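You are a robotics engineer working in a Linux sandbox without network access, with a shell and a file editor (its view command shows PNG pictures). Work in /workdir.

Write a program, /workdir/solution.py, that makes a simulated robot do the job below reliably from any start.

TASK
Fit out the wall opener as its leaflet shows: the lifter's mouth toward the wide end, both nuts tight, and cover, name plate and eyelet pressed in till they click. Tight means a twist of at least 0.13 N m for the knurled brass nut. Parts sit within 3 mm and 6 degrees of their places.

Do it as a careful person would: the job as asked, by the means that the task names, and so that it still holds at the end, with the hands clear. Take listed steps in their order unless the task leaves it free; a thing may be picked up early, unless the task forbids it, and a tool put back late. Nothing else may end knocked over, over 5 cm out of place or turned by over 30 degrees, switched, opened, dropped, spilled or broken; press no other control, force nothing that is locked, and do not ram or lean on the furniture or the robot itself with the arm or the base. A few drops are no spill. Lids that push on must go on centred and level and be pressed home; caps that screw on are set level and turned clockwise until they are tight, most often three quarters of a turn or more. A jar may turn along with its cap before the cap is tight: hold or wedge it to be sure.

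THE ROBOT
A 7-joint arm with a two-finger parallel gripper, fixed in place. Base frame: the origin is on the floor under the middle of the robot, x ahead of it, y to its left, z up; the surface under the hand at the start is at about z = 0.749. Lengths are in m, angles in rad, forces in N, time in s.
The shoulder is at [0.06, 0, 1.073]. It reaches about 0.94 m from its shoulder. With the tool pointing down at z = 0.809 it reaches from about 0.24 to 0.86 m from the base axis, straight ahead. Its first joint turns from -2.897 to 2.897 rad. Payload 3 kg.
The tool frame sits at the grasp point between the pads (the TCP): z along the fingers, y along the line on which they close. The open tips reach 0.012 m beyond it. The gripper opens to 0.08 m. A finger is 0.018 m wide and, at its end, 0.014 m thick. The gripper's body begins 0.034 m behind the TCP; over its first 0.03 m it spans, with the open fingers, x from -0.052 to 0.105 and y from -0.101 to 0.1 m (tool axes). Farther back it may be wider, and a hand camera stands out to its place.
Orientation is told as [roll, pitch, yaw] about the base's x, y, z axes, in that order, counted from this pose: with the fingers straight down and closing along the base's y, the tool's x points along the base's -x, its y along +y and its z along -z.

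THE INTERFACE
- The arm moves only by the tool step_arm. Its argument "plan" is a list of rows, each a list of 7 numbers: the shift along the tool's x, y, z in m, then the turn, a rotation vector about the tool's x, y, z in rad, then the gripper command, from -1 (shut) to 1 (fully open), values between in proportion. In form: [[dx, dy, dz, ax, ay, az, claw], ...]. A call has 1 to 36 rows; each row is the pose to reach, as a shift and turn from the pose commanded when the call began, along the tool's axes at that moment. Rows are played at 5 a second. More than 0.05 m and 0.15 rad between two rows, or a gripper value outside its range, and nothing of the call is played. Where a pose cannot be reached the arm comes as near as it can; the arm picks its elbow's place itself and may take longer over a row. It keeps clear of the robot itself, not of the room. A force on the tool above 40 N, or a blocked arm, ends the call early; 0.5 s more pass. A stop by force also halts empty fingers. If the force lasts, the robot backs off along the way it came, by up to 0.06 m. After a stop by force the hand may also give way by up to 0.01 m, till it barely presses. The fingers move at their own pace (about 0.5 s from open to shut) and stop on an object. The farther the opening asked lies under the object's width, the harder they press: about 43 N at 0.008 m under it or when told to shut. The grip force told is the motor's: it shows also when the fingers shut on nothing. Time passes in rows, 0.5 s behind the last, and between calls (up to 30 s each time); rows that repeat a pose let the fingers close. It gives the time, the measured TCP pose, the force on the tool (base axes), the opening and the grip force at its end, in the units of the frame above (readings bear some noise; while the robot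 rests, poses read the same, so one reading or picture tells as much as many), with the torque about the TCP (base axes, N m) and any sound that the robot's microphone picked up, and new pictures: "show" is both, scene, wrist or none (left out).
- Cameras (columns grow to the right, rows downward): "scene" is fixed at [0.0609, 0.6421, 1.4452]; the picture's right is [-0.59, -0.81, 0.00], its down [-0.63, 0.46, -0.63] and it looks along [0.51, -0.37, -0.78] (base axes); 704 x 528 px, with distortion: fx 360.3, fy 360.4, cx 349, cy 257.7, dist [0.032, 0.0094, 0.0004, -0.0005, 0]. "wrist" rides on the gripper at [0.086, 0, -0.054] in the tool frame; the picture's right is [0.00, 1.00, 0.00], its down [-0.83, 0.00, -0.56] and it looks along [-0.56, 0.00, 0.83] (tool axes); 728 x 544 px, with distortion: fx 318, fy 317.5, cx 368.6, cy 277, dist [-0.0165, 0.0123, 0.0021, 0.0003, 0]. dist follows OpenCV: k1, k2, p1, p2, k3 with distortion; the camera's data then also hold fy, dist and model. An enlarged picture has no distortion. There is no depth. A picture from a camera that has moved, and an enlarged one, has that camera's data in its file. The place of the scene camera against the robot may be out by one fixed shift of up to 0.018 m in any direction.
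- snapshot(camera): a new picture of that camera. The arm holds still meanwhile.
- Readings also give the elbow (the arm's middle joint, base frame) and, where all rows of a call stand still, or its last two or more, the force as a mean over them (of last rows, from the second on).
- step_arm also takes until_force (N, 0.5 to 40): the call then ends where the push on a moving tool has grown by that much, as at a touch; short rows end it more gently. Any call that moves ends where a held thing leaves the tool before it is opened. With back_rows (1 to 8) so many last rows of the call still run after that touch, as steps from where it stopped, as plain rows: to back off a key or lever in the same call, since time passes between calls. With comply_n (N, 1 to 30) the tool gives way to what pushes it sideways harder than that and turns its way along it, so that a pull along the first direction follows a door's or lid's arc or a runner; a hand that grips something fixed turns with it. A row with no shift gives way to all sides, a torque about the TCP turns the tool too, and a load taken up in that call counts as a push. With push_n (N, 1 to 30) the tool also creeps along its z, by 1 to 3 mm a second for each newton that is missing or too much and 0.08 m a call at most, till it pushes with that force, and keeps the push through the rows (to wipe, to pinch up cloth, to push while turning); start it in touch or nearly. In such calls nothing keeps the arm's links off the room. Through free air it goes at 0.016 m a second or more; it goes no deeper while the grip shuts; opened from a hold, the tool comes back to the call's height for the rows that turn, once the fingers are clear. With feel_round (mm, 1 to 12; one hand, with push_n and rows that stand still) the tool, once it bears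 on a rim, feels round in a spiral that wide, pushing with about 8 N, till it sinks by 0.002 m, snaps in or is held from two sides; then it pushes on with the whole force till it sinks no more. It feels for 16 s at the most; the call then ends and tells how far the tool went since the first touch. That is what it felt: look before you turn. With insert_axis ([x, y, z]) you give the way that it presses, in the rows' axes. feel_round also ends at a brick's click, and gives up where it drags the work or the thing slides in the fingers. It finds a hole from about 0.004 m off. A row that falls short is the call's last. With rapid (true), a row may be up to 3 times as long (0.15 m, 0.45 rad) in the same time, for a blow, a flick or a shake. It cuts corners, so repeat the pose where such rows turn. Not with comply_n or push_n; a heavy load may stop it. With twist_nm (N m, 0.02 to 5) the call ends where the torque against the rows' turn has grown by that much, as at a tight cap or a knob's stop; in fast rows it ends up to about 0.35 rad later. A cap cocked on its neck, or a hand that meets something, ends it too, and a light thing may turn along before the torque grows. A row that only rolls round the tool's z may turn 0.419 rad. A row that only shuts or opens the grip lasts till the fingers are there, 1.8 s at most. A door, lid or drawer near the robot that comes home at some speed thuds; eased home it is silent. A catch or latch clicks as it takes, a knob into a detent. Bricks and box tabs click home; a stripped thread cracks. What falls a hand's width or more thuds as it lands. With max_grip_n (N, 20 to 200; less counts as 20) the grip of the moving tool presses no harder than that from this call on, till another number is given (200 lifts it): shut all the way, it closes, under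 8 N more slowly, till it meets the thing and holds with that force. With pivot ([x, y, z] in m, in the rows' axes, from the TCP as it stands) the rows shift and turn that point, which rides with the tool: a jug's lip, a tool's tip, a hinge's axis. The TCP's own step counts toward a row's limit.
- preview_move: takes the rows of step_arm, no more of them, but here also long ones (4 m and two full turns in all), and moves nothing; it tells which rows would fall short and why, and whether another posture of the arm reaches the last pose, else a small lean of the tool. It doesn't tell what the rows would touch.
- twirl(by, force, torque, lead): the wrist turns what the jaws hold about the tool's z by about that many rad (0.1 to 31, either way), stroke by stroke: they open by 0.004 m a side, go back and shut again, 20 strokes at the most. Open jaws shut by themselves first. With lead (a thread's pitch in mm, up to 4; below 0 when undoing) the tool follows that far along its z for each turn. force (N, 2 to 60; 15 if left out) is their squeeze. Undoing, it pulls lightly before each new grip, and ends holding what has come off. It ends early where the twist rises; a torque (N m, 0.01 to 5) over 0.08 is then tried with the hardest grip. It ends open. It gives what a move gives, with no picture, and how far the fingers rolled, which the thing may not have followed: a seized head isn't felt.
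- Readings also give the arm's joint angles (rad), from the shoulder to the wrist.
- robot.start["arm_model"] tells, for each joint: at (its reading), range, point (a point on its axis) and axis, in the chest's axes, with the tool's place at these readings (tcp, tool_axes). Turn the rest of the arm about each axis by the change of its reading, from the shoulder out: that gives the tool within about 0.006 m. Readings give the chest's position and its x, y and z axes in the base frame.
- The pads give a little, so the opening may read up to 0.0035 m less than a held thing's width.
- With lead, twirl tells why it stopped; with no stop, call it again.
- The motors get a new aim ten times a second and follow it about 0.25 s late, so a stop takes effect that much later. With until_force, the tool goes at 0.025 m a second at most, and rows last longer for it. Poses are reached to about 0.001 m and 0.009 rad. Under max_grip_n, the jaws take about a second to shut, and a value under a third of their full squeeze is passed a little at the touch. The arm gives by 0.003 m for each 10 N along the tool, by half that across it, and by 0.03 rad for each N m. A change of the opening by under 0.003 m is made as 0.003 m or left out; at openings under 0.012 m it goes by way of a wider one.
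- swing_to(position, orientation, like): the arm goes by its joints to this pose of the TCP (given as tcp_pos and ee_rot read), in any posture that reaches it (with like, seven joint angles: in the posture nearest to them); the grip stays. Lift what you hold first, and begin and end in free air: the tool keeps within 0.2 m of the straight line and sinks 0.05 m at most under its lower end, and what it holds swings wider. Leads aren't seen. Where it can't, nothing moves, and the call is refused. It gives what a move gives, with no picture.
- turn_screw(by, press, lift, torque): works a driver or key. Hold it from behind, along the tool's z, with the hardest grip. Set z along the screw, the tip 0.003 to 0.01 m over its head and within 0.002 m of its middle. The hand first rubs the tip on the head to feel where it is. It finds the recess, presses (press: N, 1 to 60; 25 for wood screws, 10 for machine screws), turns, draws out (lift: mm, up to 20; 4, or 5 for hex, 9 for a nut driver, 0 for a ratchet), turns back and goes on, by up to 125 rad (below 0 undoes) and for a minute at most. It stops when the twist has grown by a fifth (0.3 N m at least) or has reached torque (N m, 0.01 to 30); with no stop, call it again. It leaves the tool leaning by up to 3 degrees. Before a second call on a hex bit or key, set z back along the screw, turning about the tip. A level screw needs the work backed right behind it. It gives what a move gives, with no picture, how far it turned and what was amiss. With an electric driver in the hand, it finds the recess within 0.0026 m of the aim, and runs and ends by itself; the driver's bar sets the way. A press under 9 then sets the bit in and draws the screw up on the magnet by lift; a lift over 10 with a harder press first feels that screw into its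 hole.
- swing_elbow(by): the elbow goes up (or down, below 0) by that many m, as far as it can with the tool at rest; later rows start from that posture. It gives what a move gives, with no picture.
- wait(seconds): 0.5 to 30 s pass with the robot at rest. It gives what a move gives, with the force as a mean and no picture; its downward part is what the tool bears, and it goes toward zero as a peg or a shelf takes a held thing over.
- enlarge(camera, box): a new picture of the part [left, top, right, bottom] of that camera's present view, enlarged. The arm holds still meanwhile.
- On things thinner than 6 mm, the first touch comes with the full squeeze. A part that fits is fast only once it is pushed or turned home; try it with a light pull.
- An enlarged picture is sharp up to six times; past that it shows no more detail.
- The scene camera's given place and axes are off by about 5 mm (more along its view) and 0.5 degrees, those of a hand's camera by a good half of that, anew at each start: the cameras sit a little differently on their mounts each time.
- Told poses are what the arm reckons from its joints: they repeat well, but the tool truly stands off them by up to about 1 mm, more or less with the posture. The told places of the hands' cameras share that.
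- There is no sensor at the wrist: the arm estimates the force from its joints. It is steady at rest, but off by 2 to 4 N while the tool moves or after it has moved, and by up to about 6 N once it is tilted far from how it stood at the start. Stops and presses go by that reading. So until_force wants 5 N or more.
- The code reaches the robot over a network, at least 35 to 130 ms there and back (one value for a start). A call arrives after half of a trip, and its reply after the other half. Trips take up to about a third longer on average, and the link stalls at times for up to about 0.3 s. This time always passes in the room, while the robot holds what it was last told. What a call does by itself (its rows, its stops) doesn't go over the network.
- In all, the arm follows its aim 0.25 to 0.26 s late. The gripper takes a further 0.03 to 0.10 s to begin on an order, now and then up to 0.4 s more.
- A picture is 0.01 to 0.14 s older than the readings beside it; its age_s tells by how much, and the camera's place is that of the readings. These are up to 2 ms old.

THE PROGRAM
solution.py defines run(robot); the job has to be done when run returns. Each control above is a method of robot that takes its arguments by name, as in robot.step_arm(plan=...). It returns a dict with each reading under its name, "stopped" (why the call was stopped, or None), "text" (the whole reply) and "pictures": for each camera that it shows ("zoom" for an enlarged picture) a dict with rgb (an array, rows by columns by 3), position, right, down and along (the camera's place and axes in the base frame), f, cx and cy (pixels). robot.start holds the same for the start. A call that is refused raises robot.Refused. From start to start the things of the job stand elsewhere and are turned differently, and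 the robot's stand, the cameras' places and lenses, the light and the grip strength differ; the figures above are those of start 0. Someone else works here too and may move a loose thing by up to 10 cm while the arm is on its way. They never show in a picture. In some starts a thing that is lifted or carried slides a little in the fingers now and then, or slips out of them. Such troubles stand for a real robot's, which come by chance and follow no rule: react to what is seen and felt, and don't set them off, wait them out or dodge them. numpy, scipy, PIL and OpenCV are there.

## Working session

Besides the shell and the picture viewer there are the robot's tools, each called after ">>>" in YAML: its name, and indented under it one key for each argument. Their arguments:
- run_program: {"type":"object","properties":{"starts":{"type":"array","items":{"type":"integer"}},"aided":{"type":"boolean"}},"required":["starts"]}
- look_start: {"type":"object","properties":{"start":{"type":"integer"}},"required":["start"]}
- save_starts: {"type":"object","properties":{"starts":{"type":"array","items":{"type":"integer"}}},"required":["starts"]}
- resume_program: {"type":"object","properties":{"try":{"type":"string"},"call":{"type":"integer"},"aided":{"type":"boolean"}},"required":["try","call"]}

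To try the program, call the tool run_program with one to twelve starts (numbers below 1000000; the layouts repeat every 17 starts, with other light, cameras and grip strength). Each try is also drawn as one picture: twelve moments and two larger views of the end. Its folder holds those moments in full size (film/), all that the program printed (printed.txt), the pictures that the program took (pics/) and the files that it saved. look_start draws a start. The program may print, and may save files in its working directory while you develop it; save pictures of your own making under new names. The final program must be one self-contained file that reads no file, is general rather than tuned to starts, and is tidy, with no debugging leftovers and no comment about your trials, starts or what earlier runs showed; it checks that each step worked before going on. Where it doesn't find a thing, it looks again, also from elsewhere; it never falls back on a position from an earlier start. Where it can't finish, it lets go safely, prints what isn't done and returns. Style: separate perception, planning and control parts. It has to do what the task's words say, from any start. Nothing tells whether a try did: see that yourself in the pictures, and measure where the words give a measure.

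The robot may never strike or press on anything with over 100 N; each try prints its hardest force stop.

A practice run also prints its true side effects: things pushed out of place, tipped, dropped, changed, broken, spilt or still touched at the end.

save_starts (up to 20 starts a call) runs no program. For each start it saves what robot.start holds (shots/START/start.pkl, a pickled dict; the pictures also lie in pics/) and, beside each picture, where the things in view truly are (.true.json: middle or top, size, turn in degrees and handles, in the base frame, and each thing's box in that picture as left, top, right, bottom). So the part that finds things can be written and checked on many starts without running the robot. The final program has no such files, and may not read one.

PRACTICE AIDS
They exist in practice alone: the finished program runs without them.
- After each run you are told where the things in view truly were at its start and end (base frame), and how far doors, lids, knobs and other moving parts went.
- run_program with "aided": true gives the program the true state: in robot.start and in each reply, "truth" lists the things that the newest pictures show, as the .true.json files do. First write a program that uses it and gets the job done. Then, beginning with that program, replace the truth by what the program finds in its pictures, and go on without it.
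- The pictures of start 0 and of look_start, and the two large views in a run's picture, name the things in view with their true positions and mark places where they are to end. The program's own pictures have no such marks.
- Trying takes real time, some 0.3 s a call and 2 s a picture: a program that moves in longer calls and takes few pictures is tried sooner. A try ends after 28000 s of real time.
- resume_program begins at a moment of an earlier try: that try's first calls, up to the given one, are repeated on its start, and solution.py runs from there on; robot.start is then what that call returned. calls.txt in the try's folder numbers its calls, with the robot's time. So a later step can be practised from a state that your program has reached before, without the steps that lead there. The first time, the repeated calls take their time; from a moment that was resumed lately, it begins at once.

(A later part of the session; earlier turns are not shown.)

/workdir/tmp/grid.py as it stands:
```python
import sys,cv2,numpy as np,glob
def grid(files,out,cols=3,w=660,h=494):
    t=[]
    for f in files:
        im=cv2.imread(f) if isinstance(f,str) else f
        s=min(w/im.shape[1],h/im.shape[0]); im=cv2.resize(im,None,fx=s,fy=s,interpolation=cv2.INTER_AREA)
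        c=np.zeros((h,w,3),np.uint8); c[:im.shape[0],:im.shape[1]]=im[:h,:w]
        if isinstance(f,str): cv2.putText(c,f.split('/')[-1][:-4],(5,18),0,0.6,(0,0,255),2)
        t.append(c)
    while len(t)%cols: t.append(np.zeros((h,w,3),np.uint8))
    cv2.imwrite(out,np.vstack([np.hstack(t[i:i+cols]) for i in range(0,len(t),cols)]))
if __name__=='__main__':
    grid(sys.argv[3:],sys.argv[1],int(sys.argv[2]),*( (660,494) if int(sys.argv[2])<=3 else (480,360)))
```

View /workdir/tmp/a.png

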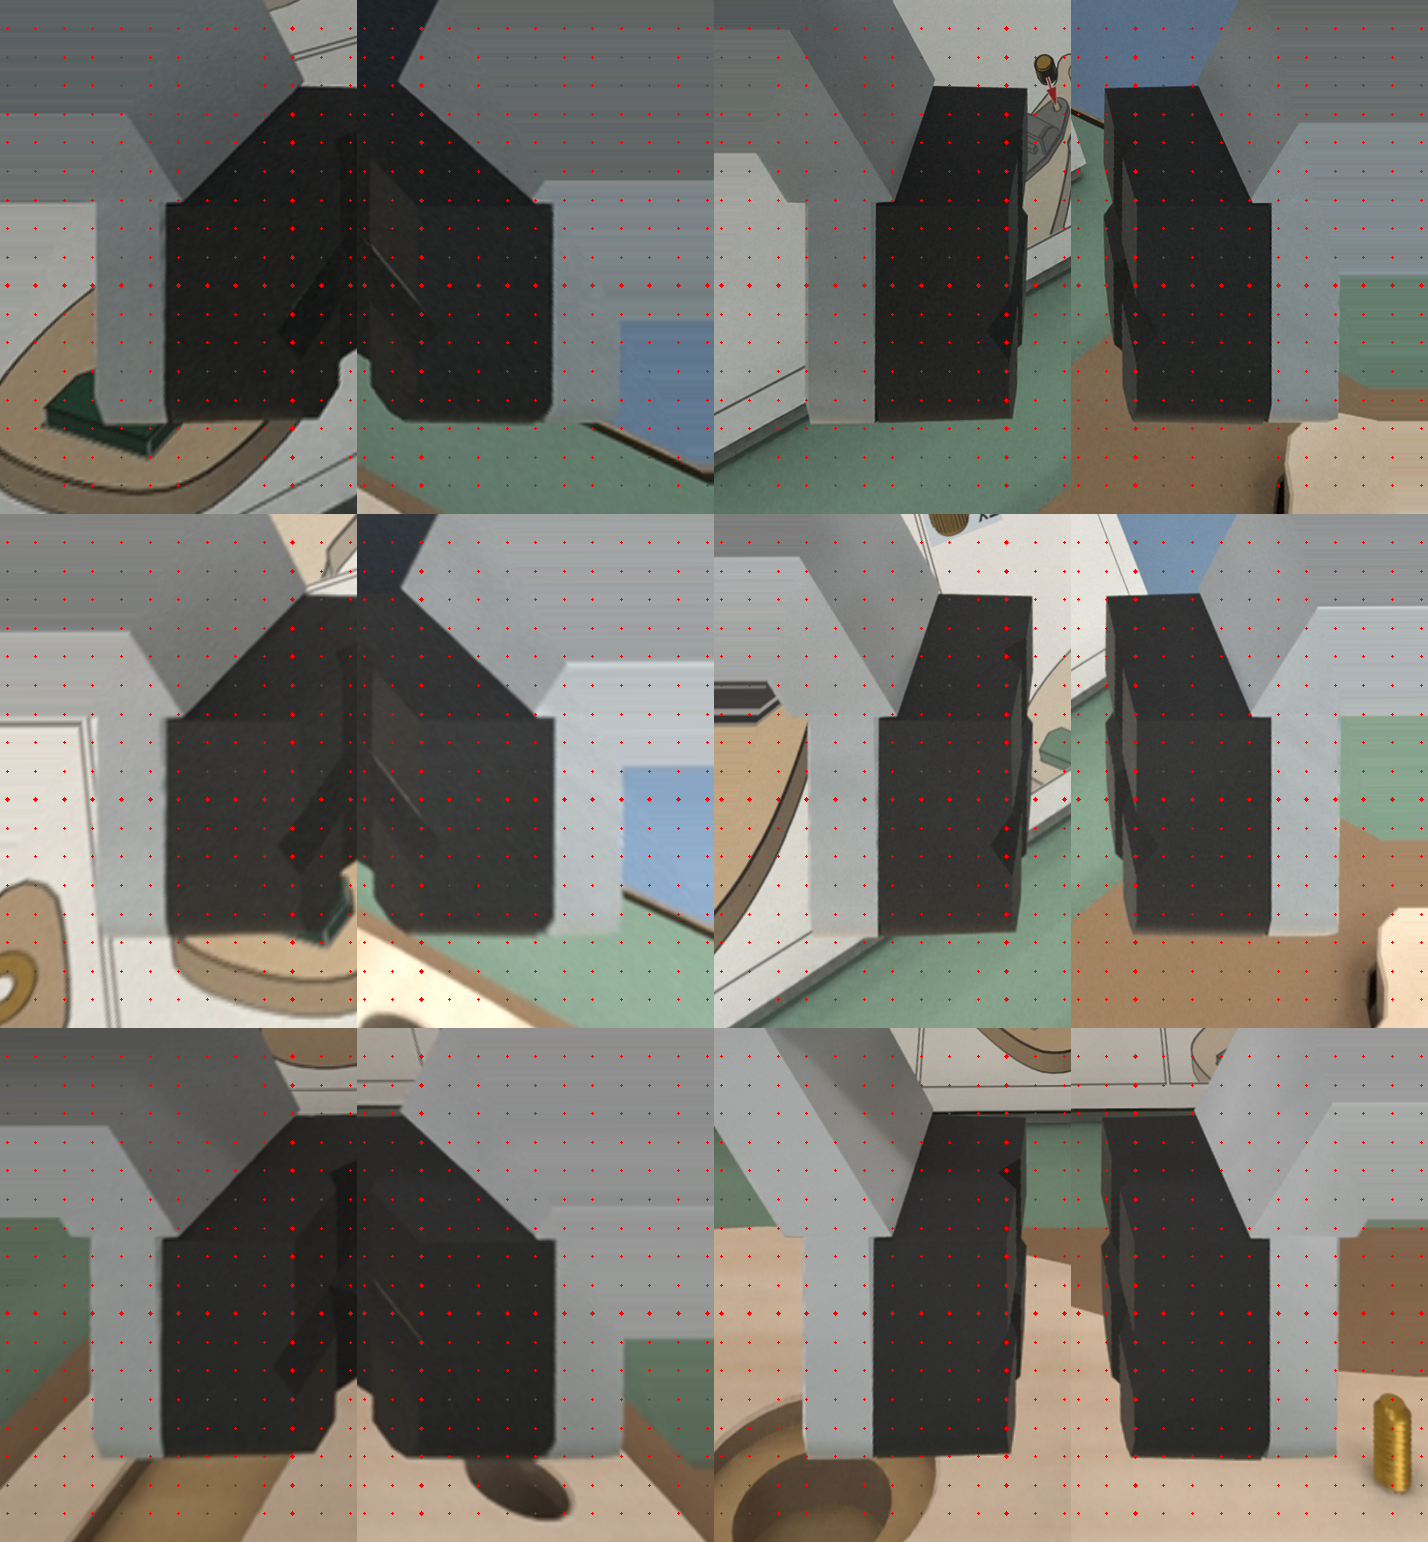

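```bash
cd /workdir; ls -la . src tmp runs; wc -l src/*.py; cat src/a_geometry.py src/b_models.py
```

```text
.:
total 60
drwxr-xr-x  8 agent agent  4096 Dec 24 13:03 .
drwxr-xr-x 22 root  root   4096 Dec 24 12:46 ..
drwxr-xr-x  2 agent agent  4096 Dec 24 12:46 pics
drwxr-xr-x  9 agent agent  4096 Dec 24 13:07 runs
drwxr-xr-x 19 agent agent  4096 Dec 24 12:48 shots
-rw-r--r--  1 agent agent 27138 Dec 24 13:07 solution.py
drwxr-xr-x  2 agent agent  4096 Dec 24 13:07 src
drwxr-xr-x  3 agent agent  4096 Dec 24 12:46 start0
drwxr-xr-x  2 agent agent  4096 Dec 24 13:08 tmp

runs:
total 36
drwxr-xr-x 9 agent agent 4096 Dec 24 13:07 .
drwxr-xr-x 8 agent agent 4096 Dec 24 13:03 ..
drwxr-xr-x 3 agent agent 4096 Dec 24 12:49 002_start1
drwxr-xr-x 4 agent agent 4096 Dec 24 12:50 003_start0
drwxr-xr-x 4 agent agent 4096 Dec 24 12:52 004_start0
drwxr-xr-x 4 agent agent 4096 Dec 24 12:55 005_start1
drwxr-xr-x 4 agent agent 4096 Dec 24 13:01 006_start1
drwxr-xr-x 4 agent agent 4096 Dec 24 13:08 007_start0
drwxr-xr-x 4 agent agent 4096 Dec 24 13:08 007_start8

src:
total 44
drwxr-xr-x 2 agent agent 4096 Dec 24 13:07 .
drwxr-xr-x 8 agent agent 4096 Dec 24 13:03 ..
-rw-r--r-- 1 agent agent 5572 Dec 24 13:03 a_geometry.py
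-rw-r--r-- 1 agent agent 3527 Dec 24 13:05 b_models.py
-rw-r--r-- 1 agent agent 8489 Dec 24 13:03 c_view.py
-rw-r--r-- 1 agent agent 1718 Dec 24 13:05 d_scan.py
-rw-r--r-- 1 agent agent 4478 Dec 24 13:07 m_kinematics.py

tmp:
total 11136
drwxr-xr-x 2 agent agent    4096 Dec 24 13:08 .
drwxr-xr-x 8 agent agent    4096 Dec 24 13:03 ..
-rw-r--r-- 1 agent agent 1992141 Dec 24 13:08 a.png
-rw-r--r-- 1 agent agent    5228 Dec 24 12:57 ba.py
-rw-r--r-- 1 agent agent     764 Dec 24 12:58 ba1.pkl
-rw-r--r-- 1 agent agent    2154 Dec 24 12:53 base.py
-rw-r--r-- 1 agent agent    2060 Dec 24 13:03 dims.py
-rw-r--r-- 1 agent agent    3132 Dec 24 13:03 dims2.py
-rw-r--r-- 1 agent agent    2074 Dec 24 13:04 dims3.py
-rw-r--r-- 1 agent agent    1308 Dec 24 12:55 geo.py
-rw-r--r-- 1 agent agent     725 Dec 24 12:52 grid.py
-rw-r--r-- 1 agent agent     439 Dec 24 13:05 lib.py
-rw-r--r-- 1 agent agent 3324708 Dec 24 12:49 m0.png
-rw-r--r-- 1 agent agent 3203849 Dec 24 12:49 m1.png
-rw-r--r-- 1 agent agent 2798161 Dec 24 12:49 m2.png
-rw-r--r-- 1 agent agent    1182 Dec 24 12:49 mont.py
-rw-r--r-- 1 agent agent     466 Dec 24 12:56 outl.py
-rw-r--r-- 1 agent agent    1028 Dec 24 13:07 run_survey.py
-rw-r--r-- 1 agent agent    2326 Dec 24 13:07 survey.py
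-rw-r--r-- 1 agent agent     363 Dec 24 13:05 t1.py
-rw-r--r-- 1 agent agent    1611 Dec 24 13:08 t2.py
  170 src/a_geometry.py
   63 src/b_models.py
  170 src/c_view.py
   31 src/d_scan.py
   92 src/m_kinematics.py
  526 total
import itertools
from dataclasses import dataclass

import cv2
import numpy as np
from scipy.spatial import ConvexHull
from scipy.spatial.transform import Rotation

MM = 1e-3
DEG = np.pi / 180


# ======================================================================================
# Geometry: poses are 4 x 4 matrices
# ======================================================================================

def pose_of(position=(0, 0, 0), yaw=0.0, pitch=0.0, roll=0.0):
    pose = np.eye(4)
    pose[:3, :3] = Rotation.from_euler("xyz", [roll, pitch, yaw]).as_matrix()
    pose[:3, 3] = position
    return pose


def twist_pose(twist):
    """The pose given by a shift and a rotation vector."""
    pose = np.eye(4)
    pose[:3, :3] = Rotation.from_rotvec(twist[3:6]).as_matrix()
    pose[:3, 3] = twist[:3]
    return pose


def twist_of(pose):
    return np.r_[pose[:3, 3], Rotation.from_matrix(pose[:3, :3]).as_rotvec()]


def inverse(pose):
    result = np.eye(4)
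    result[:3, :3] = pose[:3, :3].T
    result[:3, 3] = -pose[:3, :3].T @ pose[:3, 3]
    return result


def apply(pose, points):
    return np.asarray(points) @ pose[:3, :3].T + pose[:3, 3]


def shifted(pose, shift):
    result = pose.copy()
    result[:3, 3] += shift
    return result


def raised(pose, height):
    return shifted(pose, (0, 0, height))


def yaw_of(pose):
    return np.arctan2(-pose[0, 1], pose[1, 1])


def tilt_of(pose):
    return np.arccos(np.clip(pose[2, 2], -1, 1))


def wrap(angle):
    return (angle + np.pi) % (2 * np.pi) - np.pi


def unit(vectors):
    return vectors / (np.linalg.norm(vectors, axis=-1, keepdims=True) + 1e-12)


def flat_distance(a, b):
    return np.linalg.norm(a[:2, 3] - b[:2, 3])


def circle(radius, x=0.0, sides=36):
    angles = np.arange(sides) * 2 * np.pi / sides
    return np.c_[x + radius * np.cos(angles), radius * np.sin(angles)]


def at_height(outline, z):
    return np.c_[outline, np.full(len(outline), z)]


def mirrored(half):
    """The anticlockwise outline whose half at y > 0 is given, from +x to -x."""
    half = np.array(half, float)
    return np.vstack([half, half[::-1] * [1, -1]])


def along_segment(a, b, spacing):
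    count = max(1, round(np.linalg.norm(b - a) / spacing))
    return a + ((np.arange(count) + 0.5) / count)[:, None] * (b - a)


class Solid:
    """A convex body, from its corners in mm: face planes and points along its edges."""

    def __init__(self, *corners, crease=30 * DEG, spacing=1.5 * MM):
        hull = ConvexHull(np.vstack(corners) * MM)
        self.corners = hull.points[hull.vertices]
        self.planes = np.unique(hull.equations.round(7), axis=0)
        rows = []
        for face, (simplex, neighbours) in enumerate(zip(hull.simplices, hull.neighbors)):
            for k, other in enumerate(neighbours):
                n1, n2 = hull.equations[face, :3], hull.equations[other, :3]
                if other > face and n1 @ n2 < 0.9999:
                    a, b = hull.points[np.delete(simplex, k)]
                    rows += [np.r_[p, unit(b - a), n1, n2] for p in along_segment(a, b, spacing)]
        self.points, self.tangents, self.normals1, self.normals2 = np.hsplit(np.array(rows), 4)
        self.sharp = (self.normals1 * self.normals2).sum(1) < np.cos(crease)

    def edges(self, eye):
        """Rows of point, tangent and polarity for the silhouette and the creases facing the eye."""
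        front1 = ((eye - self.points) * self.normals1).sum(1) > 0
        front2 = ((eye - self.points) * self.normals2).sum(1) > 0
        seen = (front1 != front2) | (front1 & self.sharp)
        return np.c_[self.points[seen], self.tangents[seen], np.zeros(seen.sum())]

    def hides(self, points, eye, margin):
        """Which of the points lie behind or in this body, grown by the margin."""
        outside = points @ self.planes[:, :3].T + self.planes[:, 3] - margin
        rate = (eye - points) @ self.planes[:, :3].T
        crossing = -outside / np.where(np.abs(rate) < 1e-12, 1e-12, rate)
        enter = np.where(rate < 0, crossing, 0).max(1)
        leave = np.where(rate >= 0, crossing, 1).min(1)
        return np.maximum(enter, 0) < leave


def rim(outline, z, polarity, spacing=1.5):
    """Edge rows of a level, anticlockwise outline in mm; polarity 1 means darker inside."""
    rows = []
    corners = at_height(outline, z)
    for a, b in zip(corners, np.roll(corners, -1, 0)):
        rows += [np.r_[p * MM, unit(b - a), polarity] for p in along_segment(a, b, spacing)]
    return np.array(rows)


class Shape:
    """What a thing looks like: convex bodies and the rims on its upper faces."""

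    def __init__(self, solids, rims=()):
        self.solids = solids
        self.rims = np.vstack([np.empty((0, 7)), *rims])

    def edges(self, eye):
        rows = [self.rims[self.rims[:, 2] < eye[2]]] + [solid.edges(eye) for solid in self.solids]
        rows = np.vstack(rows)
        return rows[~self.hides(rows[:, :3], eye, -0.1 * MM)]

    def hides(self, points, eye, margin):
        hidden = np.zeros(len(points), bool)
        for solid in self.solids:
            hidden |= solid.hides(points, eye, margin)
        return hidden


def turned(*profile, x=0.0, **options):
    """A round body from (radius, height) pairs in mm."""
    return Solid(*[at_height(circle(radius, x), z) for radius, z in profile], **options)


def prism(outline, bottom, top, **options):
    return Solid(at_height(outline, bottom), at_height(outline, top), **options)


def block(xs, ys, zs):
    return Solid(np.array(list(itertools.product(xs, ys, zs)), float))


# ======================================================================================
# Models of the kit and the hand (mm). A part's origin is the middle of its underside.
# The plaque's origin lies in its top face, with x toward the wide end.
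# ======================================================================================

def inset(outline, width):
    edges = unit(np.roll(outline, -1, 0) - outline)
    after = np.c_[-edges[:, 1], edges[:, 0]]
    before = np.roll(after, 1, 0)
    return outline + width * (after + before) / (1 + (after * before).sum(1))[:, None]


def across_y(profile, half_width):
    """Corners of an (x, z) profile drawn out to both sides along y."""
    profile = np.array(profile, float)
    return np.vstack([np.insert(profile, 1, y, axis=1) for y in (-half_width, half_width)])


PLAQUE_OUTLINE = mirrored([
    (140.3, 0.5), (140, 13), (139, 27), (137.4, 36), (134.8, 46), (131.6, 53.2), (126.8, 58.9),
    (120.4, 63.7), (114, 66.6), (105, 69.3), (98, 70.7), (84, 72.2), (75, 72.3), (65, 71.6),
    (53.6, 70), (36.8, 66.4), (21.4, 61.8), (8.8, 57.4), (-17.8, 46.6), (-36.4, 38), (-42, 34.6),
    (-47.8, 29.2), (-55.4, 27.4), (-70, 26), (-84, 24.5), (-93, 23.8), (-101.2, 24.1),
    (-108.6, 28.2), (-115.2, 32.8), (-120.8, 35), (-129.4, 34.8), (-136, 29.4), (-138.8, 23.1),
    (-140, 14), (-140.3, 0.5)]) - [0.3, 0]
POCKET_X, SLOT_X, HOLE_X, STUD_XS, STUD_TOP = 52, 108, -117.1, (0, -72), 14
SLOT_OUTLINE = mirrored([(13.4, 30.4), (-3.8, 30.4), (-13.4, 20.8)]) + [SLOT_X, 0]
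PLAQUE = Shape([], [rim(PLAQUE_OUTLINE, -0.5, -1, 4), rim(SLOT_OUTLINE, -0.7, 1),
                    rim(circle(20.45, POCKET_X, 72), -0.7, 1), rim(circle(7.35, HOLE_X), -0.5, 1)])

PLATE_OUTLINE = mirrored([(13, 30), (-3.7, 30), (-13, 20.7)])
LIFTER_CORNERS = np.vstack([circle(12.1, 36, 24), circle(12.1, -36, 24),
                            mirrored([(13.5, 21.2), (-13.5, 21.2)])])
LIFTER_OUTLINE = LIFTER_CORNERS[ConvexHull(LIFTER_CORNERS).vertices]
HOOD = [(13, 3), (13, 23.4), (1.9, 23.4), (-7.4, 19), (-12.9, 11.1), (-12.9, 3)]
HOOD_SIDE = [(12.3, 3), (12.3, 22.7), (1.9, 22.7), (-6.9, 18.5), (-12.2, 11.1), (-12.2, 3)]
SILHOUETTE_ONLY = np.pi

SHAPES = {
    "magnet": Shape([turned((11.4, 0), (12.5, 1.1), (12.5, 8.9), (11.4, 10))]),
    "cover": Shape([turned((19, 0), (19.9, 1), (19.9, 14), (19.3, 15.4), (18, 16),
                           crease=SILHOUETTE_ONLY)]),
    "name plate": Shape([Solid(at_height(inset(PLATE_OUTLINE, 0.7), 0), at_height(PLATE_OUTLINE, 0.7),
                               at_height(PLATE_OUTLINE, 13.3), at_height(inset(PLATE_OUTLINE, 0.7), 14))]),
    "eyelet": Shape([turned((7, 0), (7, 8)), turned((12, 8), (12, 16))], [rim(circle(4.4, 0, 24), 16, 1)]),
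    "lifter": Shape([prism(LIFTER_OUTLINE, 0, 4.8, crease=SILHOUETTE_ONLY),
                     Solid(across_y(HOOD, 19.3), across_y(HOOD_SIDE, 20), crease=SILHOUETTE_ONLY)],
                    [rim(circle(3.6, x, 16), 4.8, 0) for x in (-36, 36)]),
    "nut": Shape([turned((9.5, 0), (10.3, 3), (10.3, 15.2), (7, 16.3), (3, 17))]),
}


def finger_shape(gap):
    """The fingers at an opening, in the hand's frame."""
    solids = []
    for side in (-1, 1):
        inner = side * gap / MM / 2
        solids.append(block((-10, 10), (inner - side, inner + side * 15), (-12.5, 9)))
        solids.append(Solid(np.array([(x, inner + side * y, z) for x in (-12, 12)
                                      for y, z in ((7, 6), (15, 6), (7, 45), (30, 34), (30, 45))], float)))
    return Shape(solids)
```

```bash
cd /workdir; cat src/c_view.py src/d_scan.py src/m_kinematics.py
```

```text
# ======================================================================================
# Perception: pictures and model fitting
# ======================================================================================

class View:
    """A picture with its camera. `mount` is the camera's true pose within its told pose."""

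    def __init__(self, picture, mount=np.eye(4), blockers=()):
        self.rgb = np.ascontiguousarray(picture["rgb"])
        self.focal = np.array([picture["f"], picture.get("fy", picture["f"])])
        self.centre = np.array([picture["cx"], picture["cy"]])
        self.distortion = picture.get("dist")
        self.told = np.eye(4)
        axes = np.c_[picture["right"], picture["down"], picture["along"]]
        self.told[:3, :3] = Rotation.from_matrix(axes).as_matrix()
        self.told[:3, 3] = picture["position"]
        self.pose = self.told @ mount
        self.blockers = list(blockers)
        self.smooth = cv2.GaussianBlur(self.rgb.astype(np.float32), (0, 0), 0.8)

    def pixels(self, local):
        """Pixels of points given in the camera's frame."""
        xy = local[..., :2] / np.maximum(local[..., 2:], 1e-3)
        if self.distortion is not None:
            k1, k2, p1, p2, k3 = self.distortion
            x, y = np.clip(xy[..., 0], -2.5, 2.5), np.clip(xy[..., 1], -2.5, 2.5)
            r = x * x + y * y
            gain = 1 + r * (k1 + r * (k2 + r * k3))
            xy = np.stack([x * gain + 2 * p1 * x * y + p2 * (r + 2 * x * x),
                           y * gain + 2 * p2 * x * y + p1 * (r + 2 * y * y)], -1)
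        return self.centre + self.focal * xy

    def project(self, points):
        return self.pixels(apply(inverse(self.pose), points))

    def inside(self, pixels, border=2):
        size = np.array(self.rgb.shape[1::-1])
        return ((pixels >= border) & (pixels < size - 1 - border)).all(-1)

    def blocked(self, points, camera=None):
        eye = (self.pose if camera is None else camera)[:3, 3]
        hidden = np.zeros(len(points), bool)
        for shape, pose in self.blockers:
            back = inverse(pose)
            hidden |= shape.hides(apply(back, points), apply(back, eye), 0.6 * MM)
        return hidden

    def edges(self, shape, local):
        """The visible edge rows of a shape whose pose in the camera's frame is `local`,
        with their pixels, their normals in the picture and the size of a pixel there."""
        rows = shape.edges(inverse(local)[:3, 3])
        points = apply(local, rows[:, :3])
        pixels = self.pixels(points)
        ahead = self.pixels(apply(local, rows[:, :3] + 0.1 * MM * rows[:, 3:6])) - pixels
        keep = self.inside(pixels) & ~self.blocked(apply(self.pose, points))
        keep &= np.linalg.norm(ahead, axis=1) > 0.025 * MM * self.focal[0] / points[:, 2]
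        normals = unit(np.c_[-ahead[:, 1], ahead[:, 0]])
        return rows[keep], pixels[keep], normals[keep], points[keep, 2] / self.focal[0]


def sample(image, pixels):
    grid = np.asarray(pixels, np.float32)
    return cv2.remap(image, grid[..., 0], grid[..., 1], cv2.INTER_LINEAR,
                     borderMode=cv2.BORDER_REPLICATE)


def edge_field(image, sigma, knee=0.035):
    """Per pixel, the doubled direction of the colour edge there, with a length from 0 to 1."""
    levels = cv2.GaussianBlur(np.log(image.astype(np.float32) + 20), (0, 0), sigma)
    gx = cv2.Sobel(levels, cv2.CV_32F, 1, 0, scale=sigma / 8)
    gy = cv2.Sobel(levels, cv2.CV_32F, 0, 1, scale=sigma / 8)
    xx, yy, xy = (gx * gx).mean(2), (gy * gy).mean(2), (gx * gy).mean(2)
    return np.dstack([xx - yy, 2 * xy]) / (xx + yy + knee ** 2)[..., None]


def doubled(normals):
    return np.c_[normals[:, 0] ** 2 - normals[:, 1] ** 2, 2 * normals[:, 0] * normals[:, 1]]


def find_edges(view, pixels, normals, polarity, reach):
    """The offset in pixels of the best edge along each normal, and whether there is one."""
    offsets = np.arange(-reach - 1, reach + 2)
    lines = pixels[:, None] + normals[:, None] * offsets[:, None]
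    across = np.c_[normals[:, 1], -normals[:, 0]][:, None]
    profile = np.mean([sample(view.smooth, lines + k * across) for k in range(-2, 3)], 0)
    slope = (profile[:, 2:] - profile[:, :-2]) / 2
    strength = np.linalg.norm(slope, axis=2) * (polarity[:, None] * slope.sum(2) >= 0)
    peak = (strength[:, 1:-1] >= strength[:, :-2]) & (strength[:, 1:-1] > strength[:, 2:])
    merit = strength[:, 1:-1] * peak * np.exp(-(offsets[2:-2] / reach) ** 2)
    best = merit.argmax(1) + 1
    before, top, after = (strength[np.arange(len(best)), best + k] for k in (-1, 0, 1))
    fraction = np.clip(0.5 * (before - after) / np.minimum(before - 2 * top + after, -1e-6), -1, 1)
    return best - reach + fraction, (merit.max(1) > 0) & (top > 1.5 + 0.01 * profile.mean((1, 2)))


def fit_edges(views, shape, local_pose, spread, reaches):
    """Fit parameters so that the shape's edges lie on those of the pictures.

    local_pose(parameters, view) is the shape's pose in that camera's frame; the parameters
    are expected within `spread` of zero. Returns them and the share of edges that agree."""
    spread = np.asarray(spread, float)
    free = np.diag(spread)[spread > 0]
    scaled, support = np.zeros(len(free)), 0.0
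    for reach in reaches:
        matches, expected = [], 0
        for view in views:
            rows, pixels, normals, size = view.edges(shape, local_pose(scaled @ free, view))
            if len(rows):
                span = max(2, round(reach / np.median(size)))
                offset, found = find_edges(view, pixels, normals, rows[:, 6], span)
                target = (pixels * normals).sum(1) + offset
                matches.append((view, rows[found, :3], normals[found], target[found], size[found]))
                expected += len(rows)
        if sum(len(match[1]) for match in matches) < 8:
            return scaled @ free, 0.0

        def misses(values):
            return np.concatenate([
                ((view.pixels(apply(local_pose(values @ free, view), points)) * normals).sum(1)
                 - target) * size for view, points, normals, target, size in matches])

        noise = np.hypot(0.08 * MM, 0.25 * np.concatenate([match[4] for match in matches]))
        miss = misses(scaled)
        slopes = np.array([(misses(scaled + 0.01 * step) - miss) / 0.01
                           for step in np.eye(len(free))]).T
        change = np.zeros(len(free))
        for width in np.array([1, 0.6, 0.4, 0.3, 0.25, 0.25]) * reach:
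            weight = 0.25 / noise ** 2 / (1 + ((miss + slopes @ change) / width) ** 2) ** 2
            weighted = slopes.T * weight
            change = -np.linalg.solve(weighted @ slopes + np.eye(len(free)),
                                      weighted @ miss + scaled)
        scaled = scaled + change
        support = (np.abs(miss + slopes @ change) < 2.5 * noise).sum() / expected
    return scaled @ free, support


FINE_REACHES = np.array([1.2, 0.8, 0.5, 0.4, 0.35]) * MM


def fit_pose(views, shape, pose, spread, reaches=FINE_REACHES):
    """Refine a pose; `spread` tells how freely it may shift and turn along its own axes."""
    twist, support = fit_edges(views, shape, lambda t, v: inverse(v.pose) @ pose @ twist_pose(t),
                               spread, reaches)
    return pose @ twist_pose(twist), support


def search_pose(view, shape, poses, shifts, grain):
    """Of all the poses, each moved by all the shifts, the one whose edges match best."""
    depth = apply(inverse(view.pose), poses[0][:3, 3])[2]
    field = edge_field(view.rgb, max(0.8, 0.5 * grain * view.focal[0] / depth))
    best = (-1.0, poses[0])
    for pose in poses:
        rows, _, normals, _ = view.edges(shape, inverse(view.pose) @ pose)
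        if len(rows) < 8:
            continue
        step = max(1, len(rows) // 150)
        pixels = view.project(apply(pose, rows[::step, :3]) + shifts[:, None])
        agreement = (sample(field, pixels) * doubled(normals[::step])).sum(2)
        scores = (agreement * view.inside(pixels)).mean(1)
        if scores.max() > best[0]:
            best = (scores.max(), shifted(pose, shifts[scores.argmax()]))
    return best[1], best[0]


def shift_grid(axes, spans, grain):
    """All shifts along the given axes, up to their spans, in steps of the grain."""
    steps = [np.arange(-round(span / grain), round(span / grain) + 1) * grain for span in spans]
    return np.array(list(itertools.product(*steps))) @ np.array(axes, float)


def top_view(view, plane, extent, grain):
    """The picture laid out on a plane: rows run along the plane's y, columns along its x."""
    xs, ys = np.arange(extent[0], extent[1], grain), np.arange(extent[2], extent[3], grain)
    points = apply(plane, np.dstack([*np.meshgrid(xs, ys), np.zeros((len(ys), len(xs)))]))
    pixels = view.project(points)
    return sample(view.rgb, pixels), view.inside(pixels), points


def scan(view, outline, plane, extent, grain, yaws, count):
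    """The best matches (score, pose) of a level outline, given as edge rows, on a plane."""
    image, seen, points = top_view(view, plane, extent, grain)
    field = edge_field(image, 1.0) * cv2.erode(seen.astype(np.uint8), np.ones((5, 5)))[..., None]
    half = int(np.linalg.norm(outline[:, :2], axis=1).max() / grain) + 2
    best, best_yaw = np.full(seen.shape, -1.0), np.zeros(seen.shape)
    for yaw in yaws:
        turn = pose_of(yaw=yaw)[:2, :2]
        cells = np.round(outline[:, :2] @ turn.T / grain).astype(int) + half
        kernel = np.zeros((2 * half + 1, 2 * half + 1, 2), np.float32)
        np.add.at(kernel, (cells[:, 1], cells[:, 0]), -doubled(outline[:, 3:5] @ turn.T) / len(outline))
        score = sum(cv2.filter2D(field[..., k], -1, kernel[..., k], borderType=cv2.BORDER_CONSTANT)
                    for k in (0, 1))
        best_yaw[score > best] = yaw
        best = np.maximum(best, score)
    matches = []
    for _ in range(count):
        row, column = np.unravel_index(best.argmax(), best.shape)
        matches.append((best[row, column], pose_of(points[row, column], yaw_of(plane) + best_yaw[row, column])))
        cv2.circle(best, (int(column), int(row)), half // 2, -1.0, -1)
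    return matches


# ======================================================================================
# Planning
# ======================================================================================

# Hand poses have their origin at the TCP, z up along the fingers and the camera on the -x side.
TOOL_IN_HAND = np.diag([-1.0, 1.0, -1.0, 1.0])


class Kinematics:
    """The arm's geometry, from the model that the robot gives of itself."""

    JOINT_MARGIN = 0.1

    def __init__(self, start):
        model = start["arm_model"]
        chest = np.eye(4)
        chest[:3, :3], chest[:3, 3] = np.transpose(start["chest axes"]), start["chest position"]
        self.angles = np.array(model["at"])
        self.limits = np.array(model["range"])
        self.points = apply(chest, model["point"])
        self.axes = unit(np.array(model["axis"]) @ chest[:3, :3].T)
        tool = np.eye(4)
        tool[:3, :3] = Rotation.from_matrix(np.transpose(model["tool_axes"])).as_matrix()
        tool[:3, 3] = model["tcp"]
        self.hand = chest @ tool @ TOOL_IN_HAND
        self.shoulder, elbow, wrist = self.points[[1, 3, 5]]
        self.length = np.linalg.norm(elbow - self.shoulder) + np.linalg.norm(wrist - elbow)
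        x, y, self.wrist_height = apply(inverse(self.hand), wrist)
        self.wrist_offset = np.hypot(x, y)

    def azimuth(self, pose):
        return np.arctan2(*(pose[:3, 3] - self.shoulder)[1::-1])

    def winding(self, pose):
        """The hand's yaw against the arm's direction, within the last joint's one turn."""
        middle = -self.limits[6].mean()
        return middle + wrap(yaw_of(pose) - self.azimuth(pose) - middle)

    def slack(self, pose):
        """How far the arm is from being fully stretched at a hand pose."""
        span = apply(pose, (0, 0, self.wrist_height)) - self.shoulder
        along = span @ pose[:3, 2]
        across = np.sqrt(max(span @ span - along ** 2, 0)) - self.wrist_offset
        return self.length - np.hypot(along, across)

    def forward(self, angles):
        """The hand's pose and the Jacobian at these joint angles."""
        motion, points, axes = np.eye(4), [], []
        for point, axis, turn in zip(self.points, self.axes, angles - self.angles):
            points.append(apply(motion, point))
            axes.append(motion[:3, :3] @ axis)
            joint = np.eye(4)
            joint[:3, :3] = cv2.Rodrigues(axis * turn)[0]
            joint[:3, 3] = point - joint[:3, :3] @ point
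            motion = motion @ joint
        pose = motion @ self.hand
        return pose, np.c_[np.cross(axes, pose[:3, 3] - np.array(points)), axes].T

    def posture(self, pose):
        """Elbow-up joint angles for a hand pose, well inside their ranges, or None."""
        angles = np.array([self.azimuth(pose), 0.5, 0, 1.7, 0, 0.9, -self.winding(pose)])
        moving = [0, 1, 3, 4, 5, 6]
        for _ in range(30):
            reached, jacobian = self.forward(angles)
            error = np.r_[pose[:3, 3] - reached[:3, 3],
                          cv2.Rodrigues(pose[:3, :3] @ reached[:3, :3].T)[0].ravel()]
            if np.abs(error).max() < 1e-3:
                inside = np.minimum(angles - self.limits[:, 0], self.limits[:, 1] - angles)
                return angles if inside.min() > self.JOINT_MARGIN else None
            slopes = jacobian[:, moving]
            step = np.linalg.solve(slopes.T @ slopes + 1e-4 * np.eye(6), slopes.T @ error)
            angles[moving] += step / max(1, np.abs(step).max() / 0.5)
        return None

    def path(self, start, goal, step=0.04, turn=0.13):
        """Poses on the straight way to the goal, turning the way that the last joint allows."""
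        yaw = yaw_of(start)
        swing = (wrap(self.azimuth(goal) - self.azimuth(start))
                 + self.winding(goal) - self.winding(start))
        lean = pose_of(yaw=-yaw)[:3, :3] @ start[:3, :3]
        change = Rotation.from_matrix(lean.T @ pose_of(yaw=-yaw - swing)[:3, :3] @ goal[:3, :3]).as_rotvec()
        shift = goal[:3, 3] - start[:3, 3]
        count = int(np.ceil(max(1, np.linalg.norm(shift) / step,
                                (abs(swing) + np.linalg.norm(change)) / turn)))
        poses = []
        for share in np.arange(1, count + 1) / count:
            pose = pose_of(start[:3, 3] + share * shift, yaw + share * swing)
            pose[:3, :3] = pose[:3, :3] @ lean @ Rotation.from_rotvec(share * change).as_matrix()
            poses.append(pose)
        return poses
```

```bash
cd /workdir; cat tmp/lib.py tmp/survey.py tmp/run_survey.py tmp/t2.py
```

```text
import sys,glob,pickle,json,os; sys.path.insert(0,'/workdir/tmp')
for _f in sorted(glob.glob('/workdir/src/[a-y]_*.py')): exec(compile(open(_f).read(),_f,'exec'))
from grid import grid
def draw(v,shape,pose,col=(0,0,255),im=None):
    im=v.rgb[...,::-1].copy() if im is None else im
    rows,px,n,s=v.edges(shape,inverse(v.pose)@pose)
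    for p in px: cv2.circle(im,tuple(np.round(p*16).astype(int)),20,col,-1,cv2.LINE_AA,4)
    return im
CAMERA=np.eye(4); CAMERA[:3,:3]=np.array([[0,1,0],[-0.8285,0,-0.56],[-0.56,0,0.8285]]).T; CAMERA[:3,3]=(0.086,0,-0.054); CAMERA=TOOL_IN_HAND@CAMERA
import pickle
KNOWN={'stopped','text','clock','tcp_pos','ee_rot','contact_force','mean force','ft_torque','finger_gap','grip_force','joint angles','elbow','chest position','chest axes','pictures','truth',"joints allow a turn about the tool's z of"}
class Arm:
    def __init__(s,robot):
        s.robot=robot; s.kin=Kinematics(robot.start); s.take(robot.start); s.aim=s.pose.copy(); s.claw=s.o['finger_gap']/0.04-1; s.data=[]
    def take(s,o):
        s.o=o; r,p,y=o['ee_rot']; s.pose=pose_of(o['tcp_pos'],y,p,r)
    def play(s,poses,**k):
        o=s.robot.step_arm(plan=[[*twist_of(TOOL_IN_HAND@inverse(s.aim)@p@TOOL_IN_HAND),s.claw] for p in poses],**k)
        s.take(o); s.aim=poses[-1]
        e=twist_of(inverse(s.aim)@s.pose)*1e3
        print(o['clock'],o['tcp_pos'],'err',e.round(1),'F',o.get('mean force',o['contact_force']),o['ft_torque'],o['finger_gap'],o['grip_force'],np.round(o['joint angles'],1),o['stopped'],{k:v for k,v in o.items() if k not in KNOWN})
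        if o['stopped'] or any('out of reach' in k for k in o): s.aim=s.pose.copy()
        return o
    def move(s,goal,step=0.04,rest=2,**k):
        P=s.kin.path(s.aim,goal,step)
        while len(P)>22: s.play(P[:20]); P=P[20:]
        return s.play(P+P[-1:]*rest,**k)
    def elbow(s):
        if abs(s.o['joint angles'][2])>0.25:
            s.take(s.robot.swing_elbow(by=0.2)); print('elbow',s.o['clock'],s.o['tcp_pos'],np.round(s.o['joint angles'],2),s.o['stopped'],{k:v for k,v in s.o.items() if k not in KNOWN})
    def keep(s,tag,pic): s.data.append(dict(tag=tag,pic=pic,o={k:v for k,v in s.o.items() if k!='pictures'})); return pic
    def snap(s,tag): return s.keep(tag,s.robot.snapshot(camera='wrist')['pictures']['wrist'])
    def zoom(s,tag,P,half):
        q=apply(inverse(s.pose@CAMERA),P); u=368.6+318*q[0]/q[2]; v=277+318*q[1]/q[2]; h=318*half/q[2]
        return s.keep(tag,s.robot.enlarge(camera='wrist',box=[int(max(0,u-h*1.338)),int(max(0,v-h)),int(min(728,u+h*1.338)),int(min(544,v+h))])['pictures']['zoom'])
    def save(s): pickle.dump(s.data,open('data.pkl','wb'))
def looking(P,dist,yaw,pitch):
    H=pose_of((0,0,0),yaw,pitch); H[:3,3]=P-apply(H@CAMERA,(0,0,dist)); return H
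def run(robot):
    a=Arm(robot); K=a.kin
    P=scan(View(robot.start['pictures']['scene']),PLAQUE.rims,pose_of((0,0,0.768)),(0,1.0,0,0.95),3*MM,np.arange(0,360,4)*DEG,1)[0][1]
    H=a.pose.copy(); H[2,3]=max(H[2,3],1.03); a.move(H)
    y=yaw_of(P)+np.pi/2
    for x,yy,d,pitch in ((0,-0.12,0.36,0.45),(0.11,-0.15,0.3,0.45),(-0.13,-0.12,0.3,0.45)):
        for back in np.arange(0,0.3,0.02):
            H=looking(apply(P,(x,yy,-0.028)),d,y,pitch-back*3)
            if K.slack(H)>0.01: break
        a.move(H); a.elbow(); a.snap('over')
    print('TRUTH',[t for t in a.o['truth'] if t['name']=='opener plaque'])
    for w,pitch in ((-0.9,0.0),(0.2,0.4),(1.4,0),(2.4,0.35),(3.1,0.2),(1.6,0.4),(0,0)):
        H=looking(P[:3,3],0.23,K.azimuth(P)+w,pitch)
        while K.slack(H)<0.01: H=shifted(H,-0.01*np.array([np.cos(K.azimuth(P)),np.sin(K.azimuth(P)),0]))
        a.move(H); a.elbow(); a.snap('cal')
    a.zoom('fing',a.pose[:3,3],0.045)
    a.claw=-0.5; a.move(a.aim,rest=5); a.zoom('fing',a.pose[:3,3],0.022)
    a.save()
from lib import *
CAMERA=np.eye(4); CAMERA[:3,:3]=np.array([[0,1,0],[-0.8285,0,-0.56],[-0.56,0,0.8285]]).T; CAMERA[:3,3]=(0.086,0,-0.054); CAMERA=TOOL_IN_HAND@CAMERA
def hand(d): r,p,y=d['o']['ee_rot']; return pose_of(d['o']['tcp_pos'],y,p,r)
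def calib(D,P):
    V=[View(d['pic'],blockers=[(finger_shape(0.08),hand(d))]) for d in D]
    x,su=fit_edges(V,PLAQUE,lambda t,v:inverse(v.told@twist_pose(t[6:]))@P@twist_pose(t),[3*MM]*3+[0.003,0.003,0.02]+[3*MM]*3+[0.005]*3,np.array([7,5,3,2,1.2,0.8,0.6])*MM)
    print((x*1e3).round(2),su)
    return twist_pose(x[6:]),P@twist_pose(x)
if __name__=='__main__':
  out=[]
  for r,P in(('007_start0',(0.53,0.46)),('007_start8',(0.63,0.56)),('005_start1',(0.53,0.41))):
    D=pickle.load(open(f'runs/{r}/data.pkl','rb'))
    m,P=calib([d for d in D if d['tag'] in('cal','plq')],pose_of((*P,0.768),-np.pi/2))
    for d in [d for d in D if d['tag']=='fing']:
        v=View(d['pic'],m); H=v.told@inverse(CAMERA); g=d['o']['finger_gap']
        if round(g,2) not in(0.02,0.08): continue
        # front face x=-9 laid out in y,z
        pl=H@np.array([[0,0,1,-0.009],[1,0,0,0],[0,1,0,0],[0,0,0,1]])
        row=[]
        for s in(-1,1):
            c=s*(g/2+0.008)
            im,_,_=top_view(v,pl,(c-0.0125,c+0.0125,-0.016,0.02),0.07*MM); im=im[::-1,:,::-1].copy()
            for yy in range(-4,21,2):
                for z in range(-14,20,2): cv2.circle(im,(int((s*(g/2+yy*MM)-c+0.0125)/0.07e-3),int((0.02-z*MM)/0.07e-3)),2 if yy==0 or z==0 else 1,(0,0,255),-1)
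            row.append(im[:514,:357])
        out.append(np.hstack(row))
  grid(out,'tmp/a.png',2,714,514)
```

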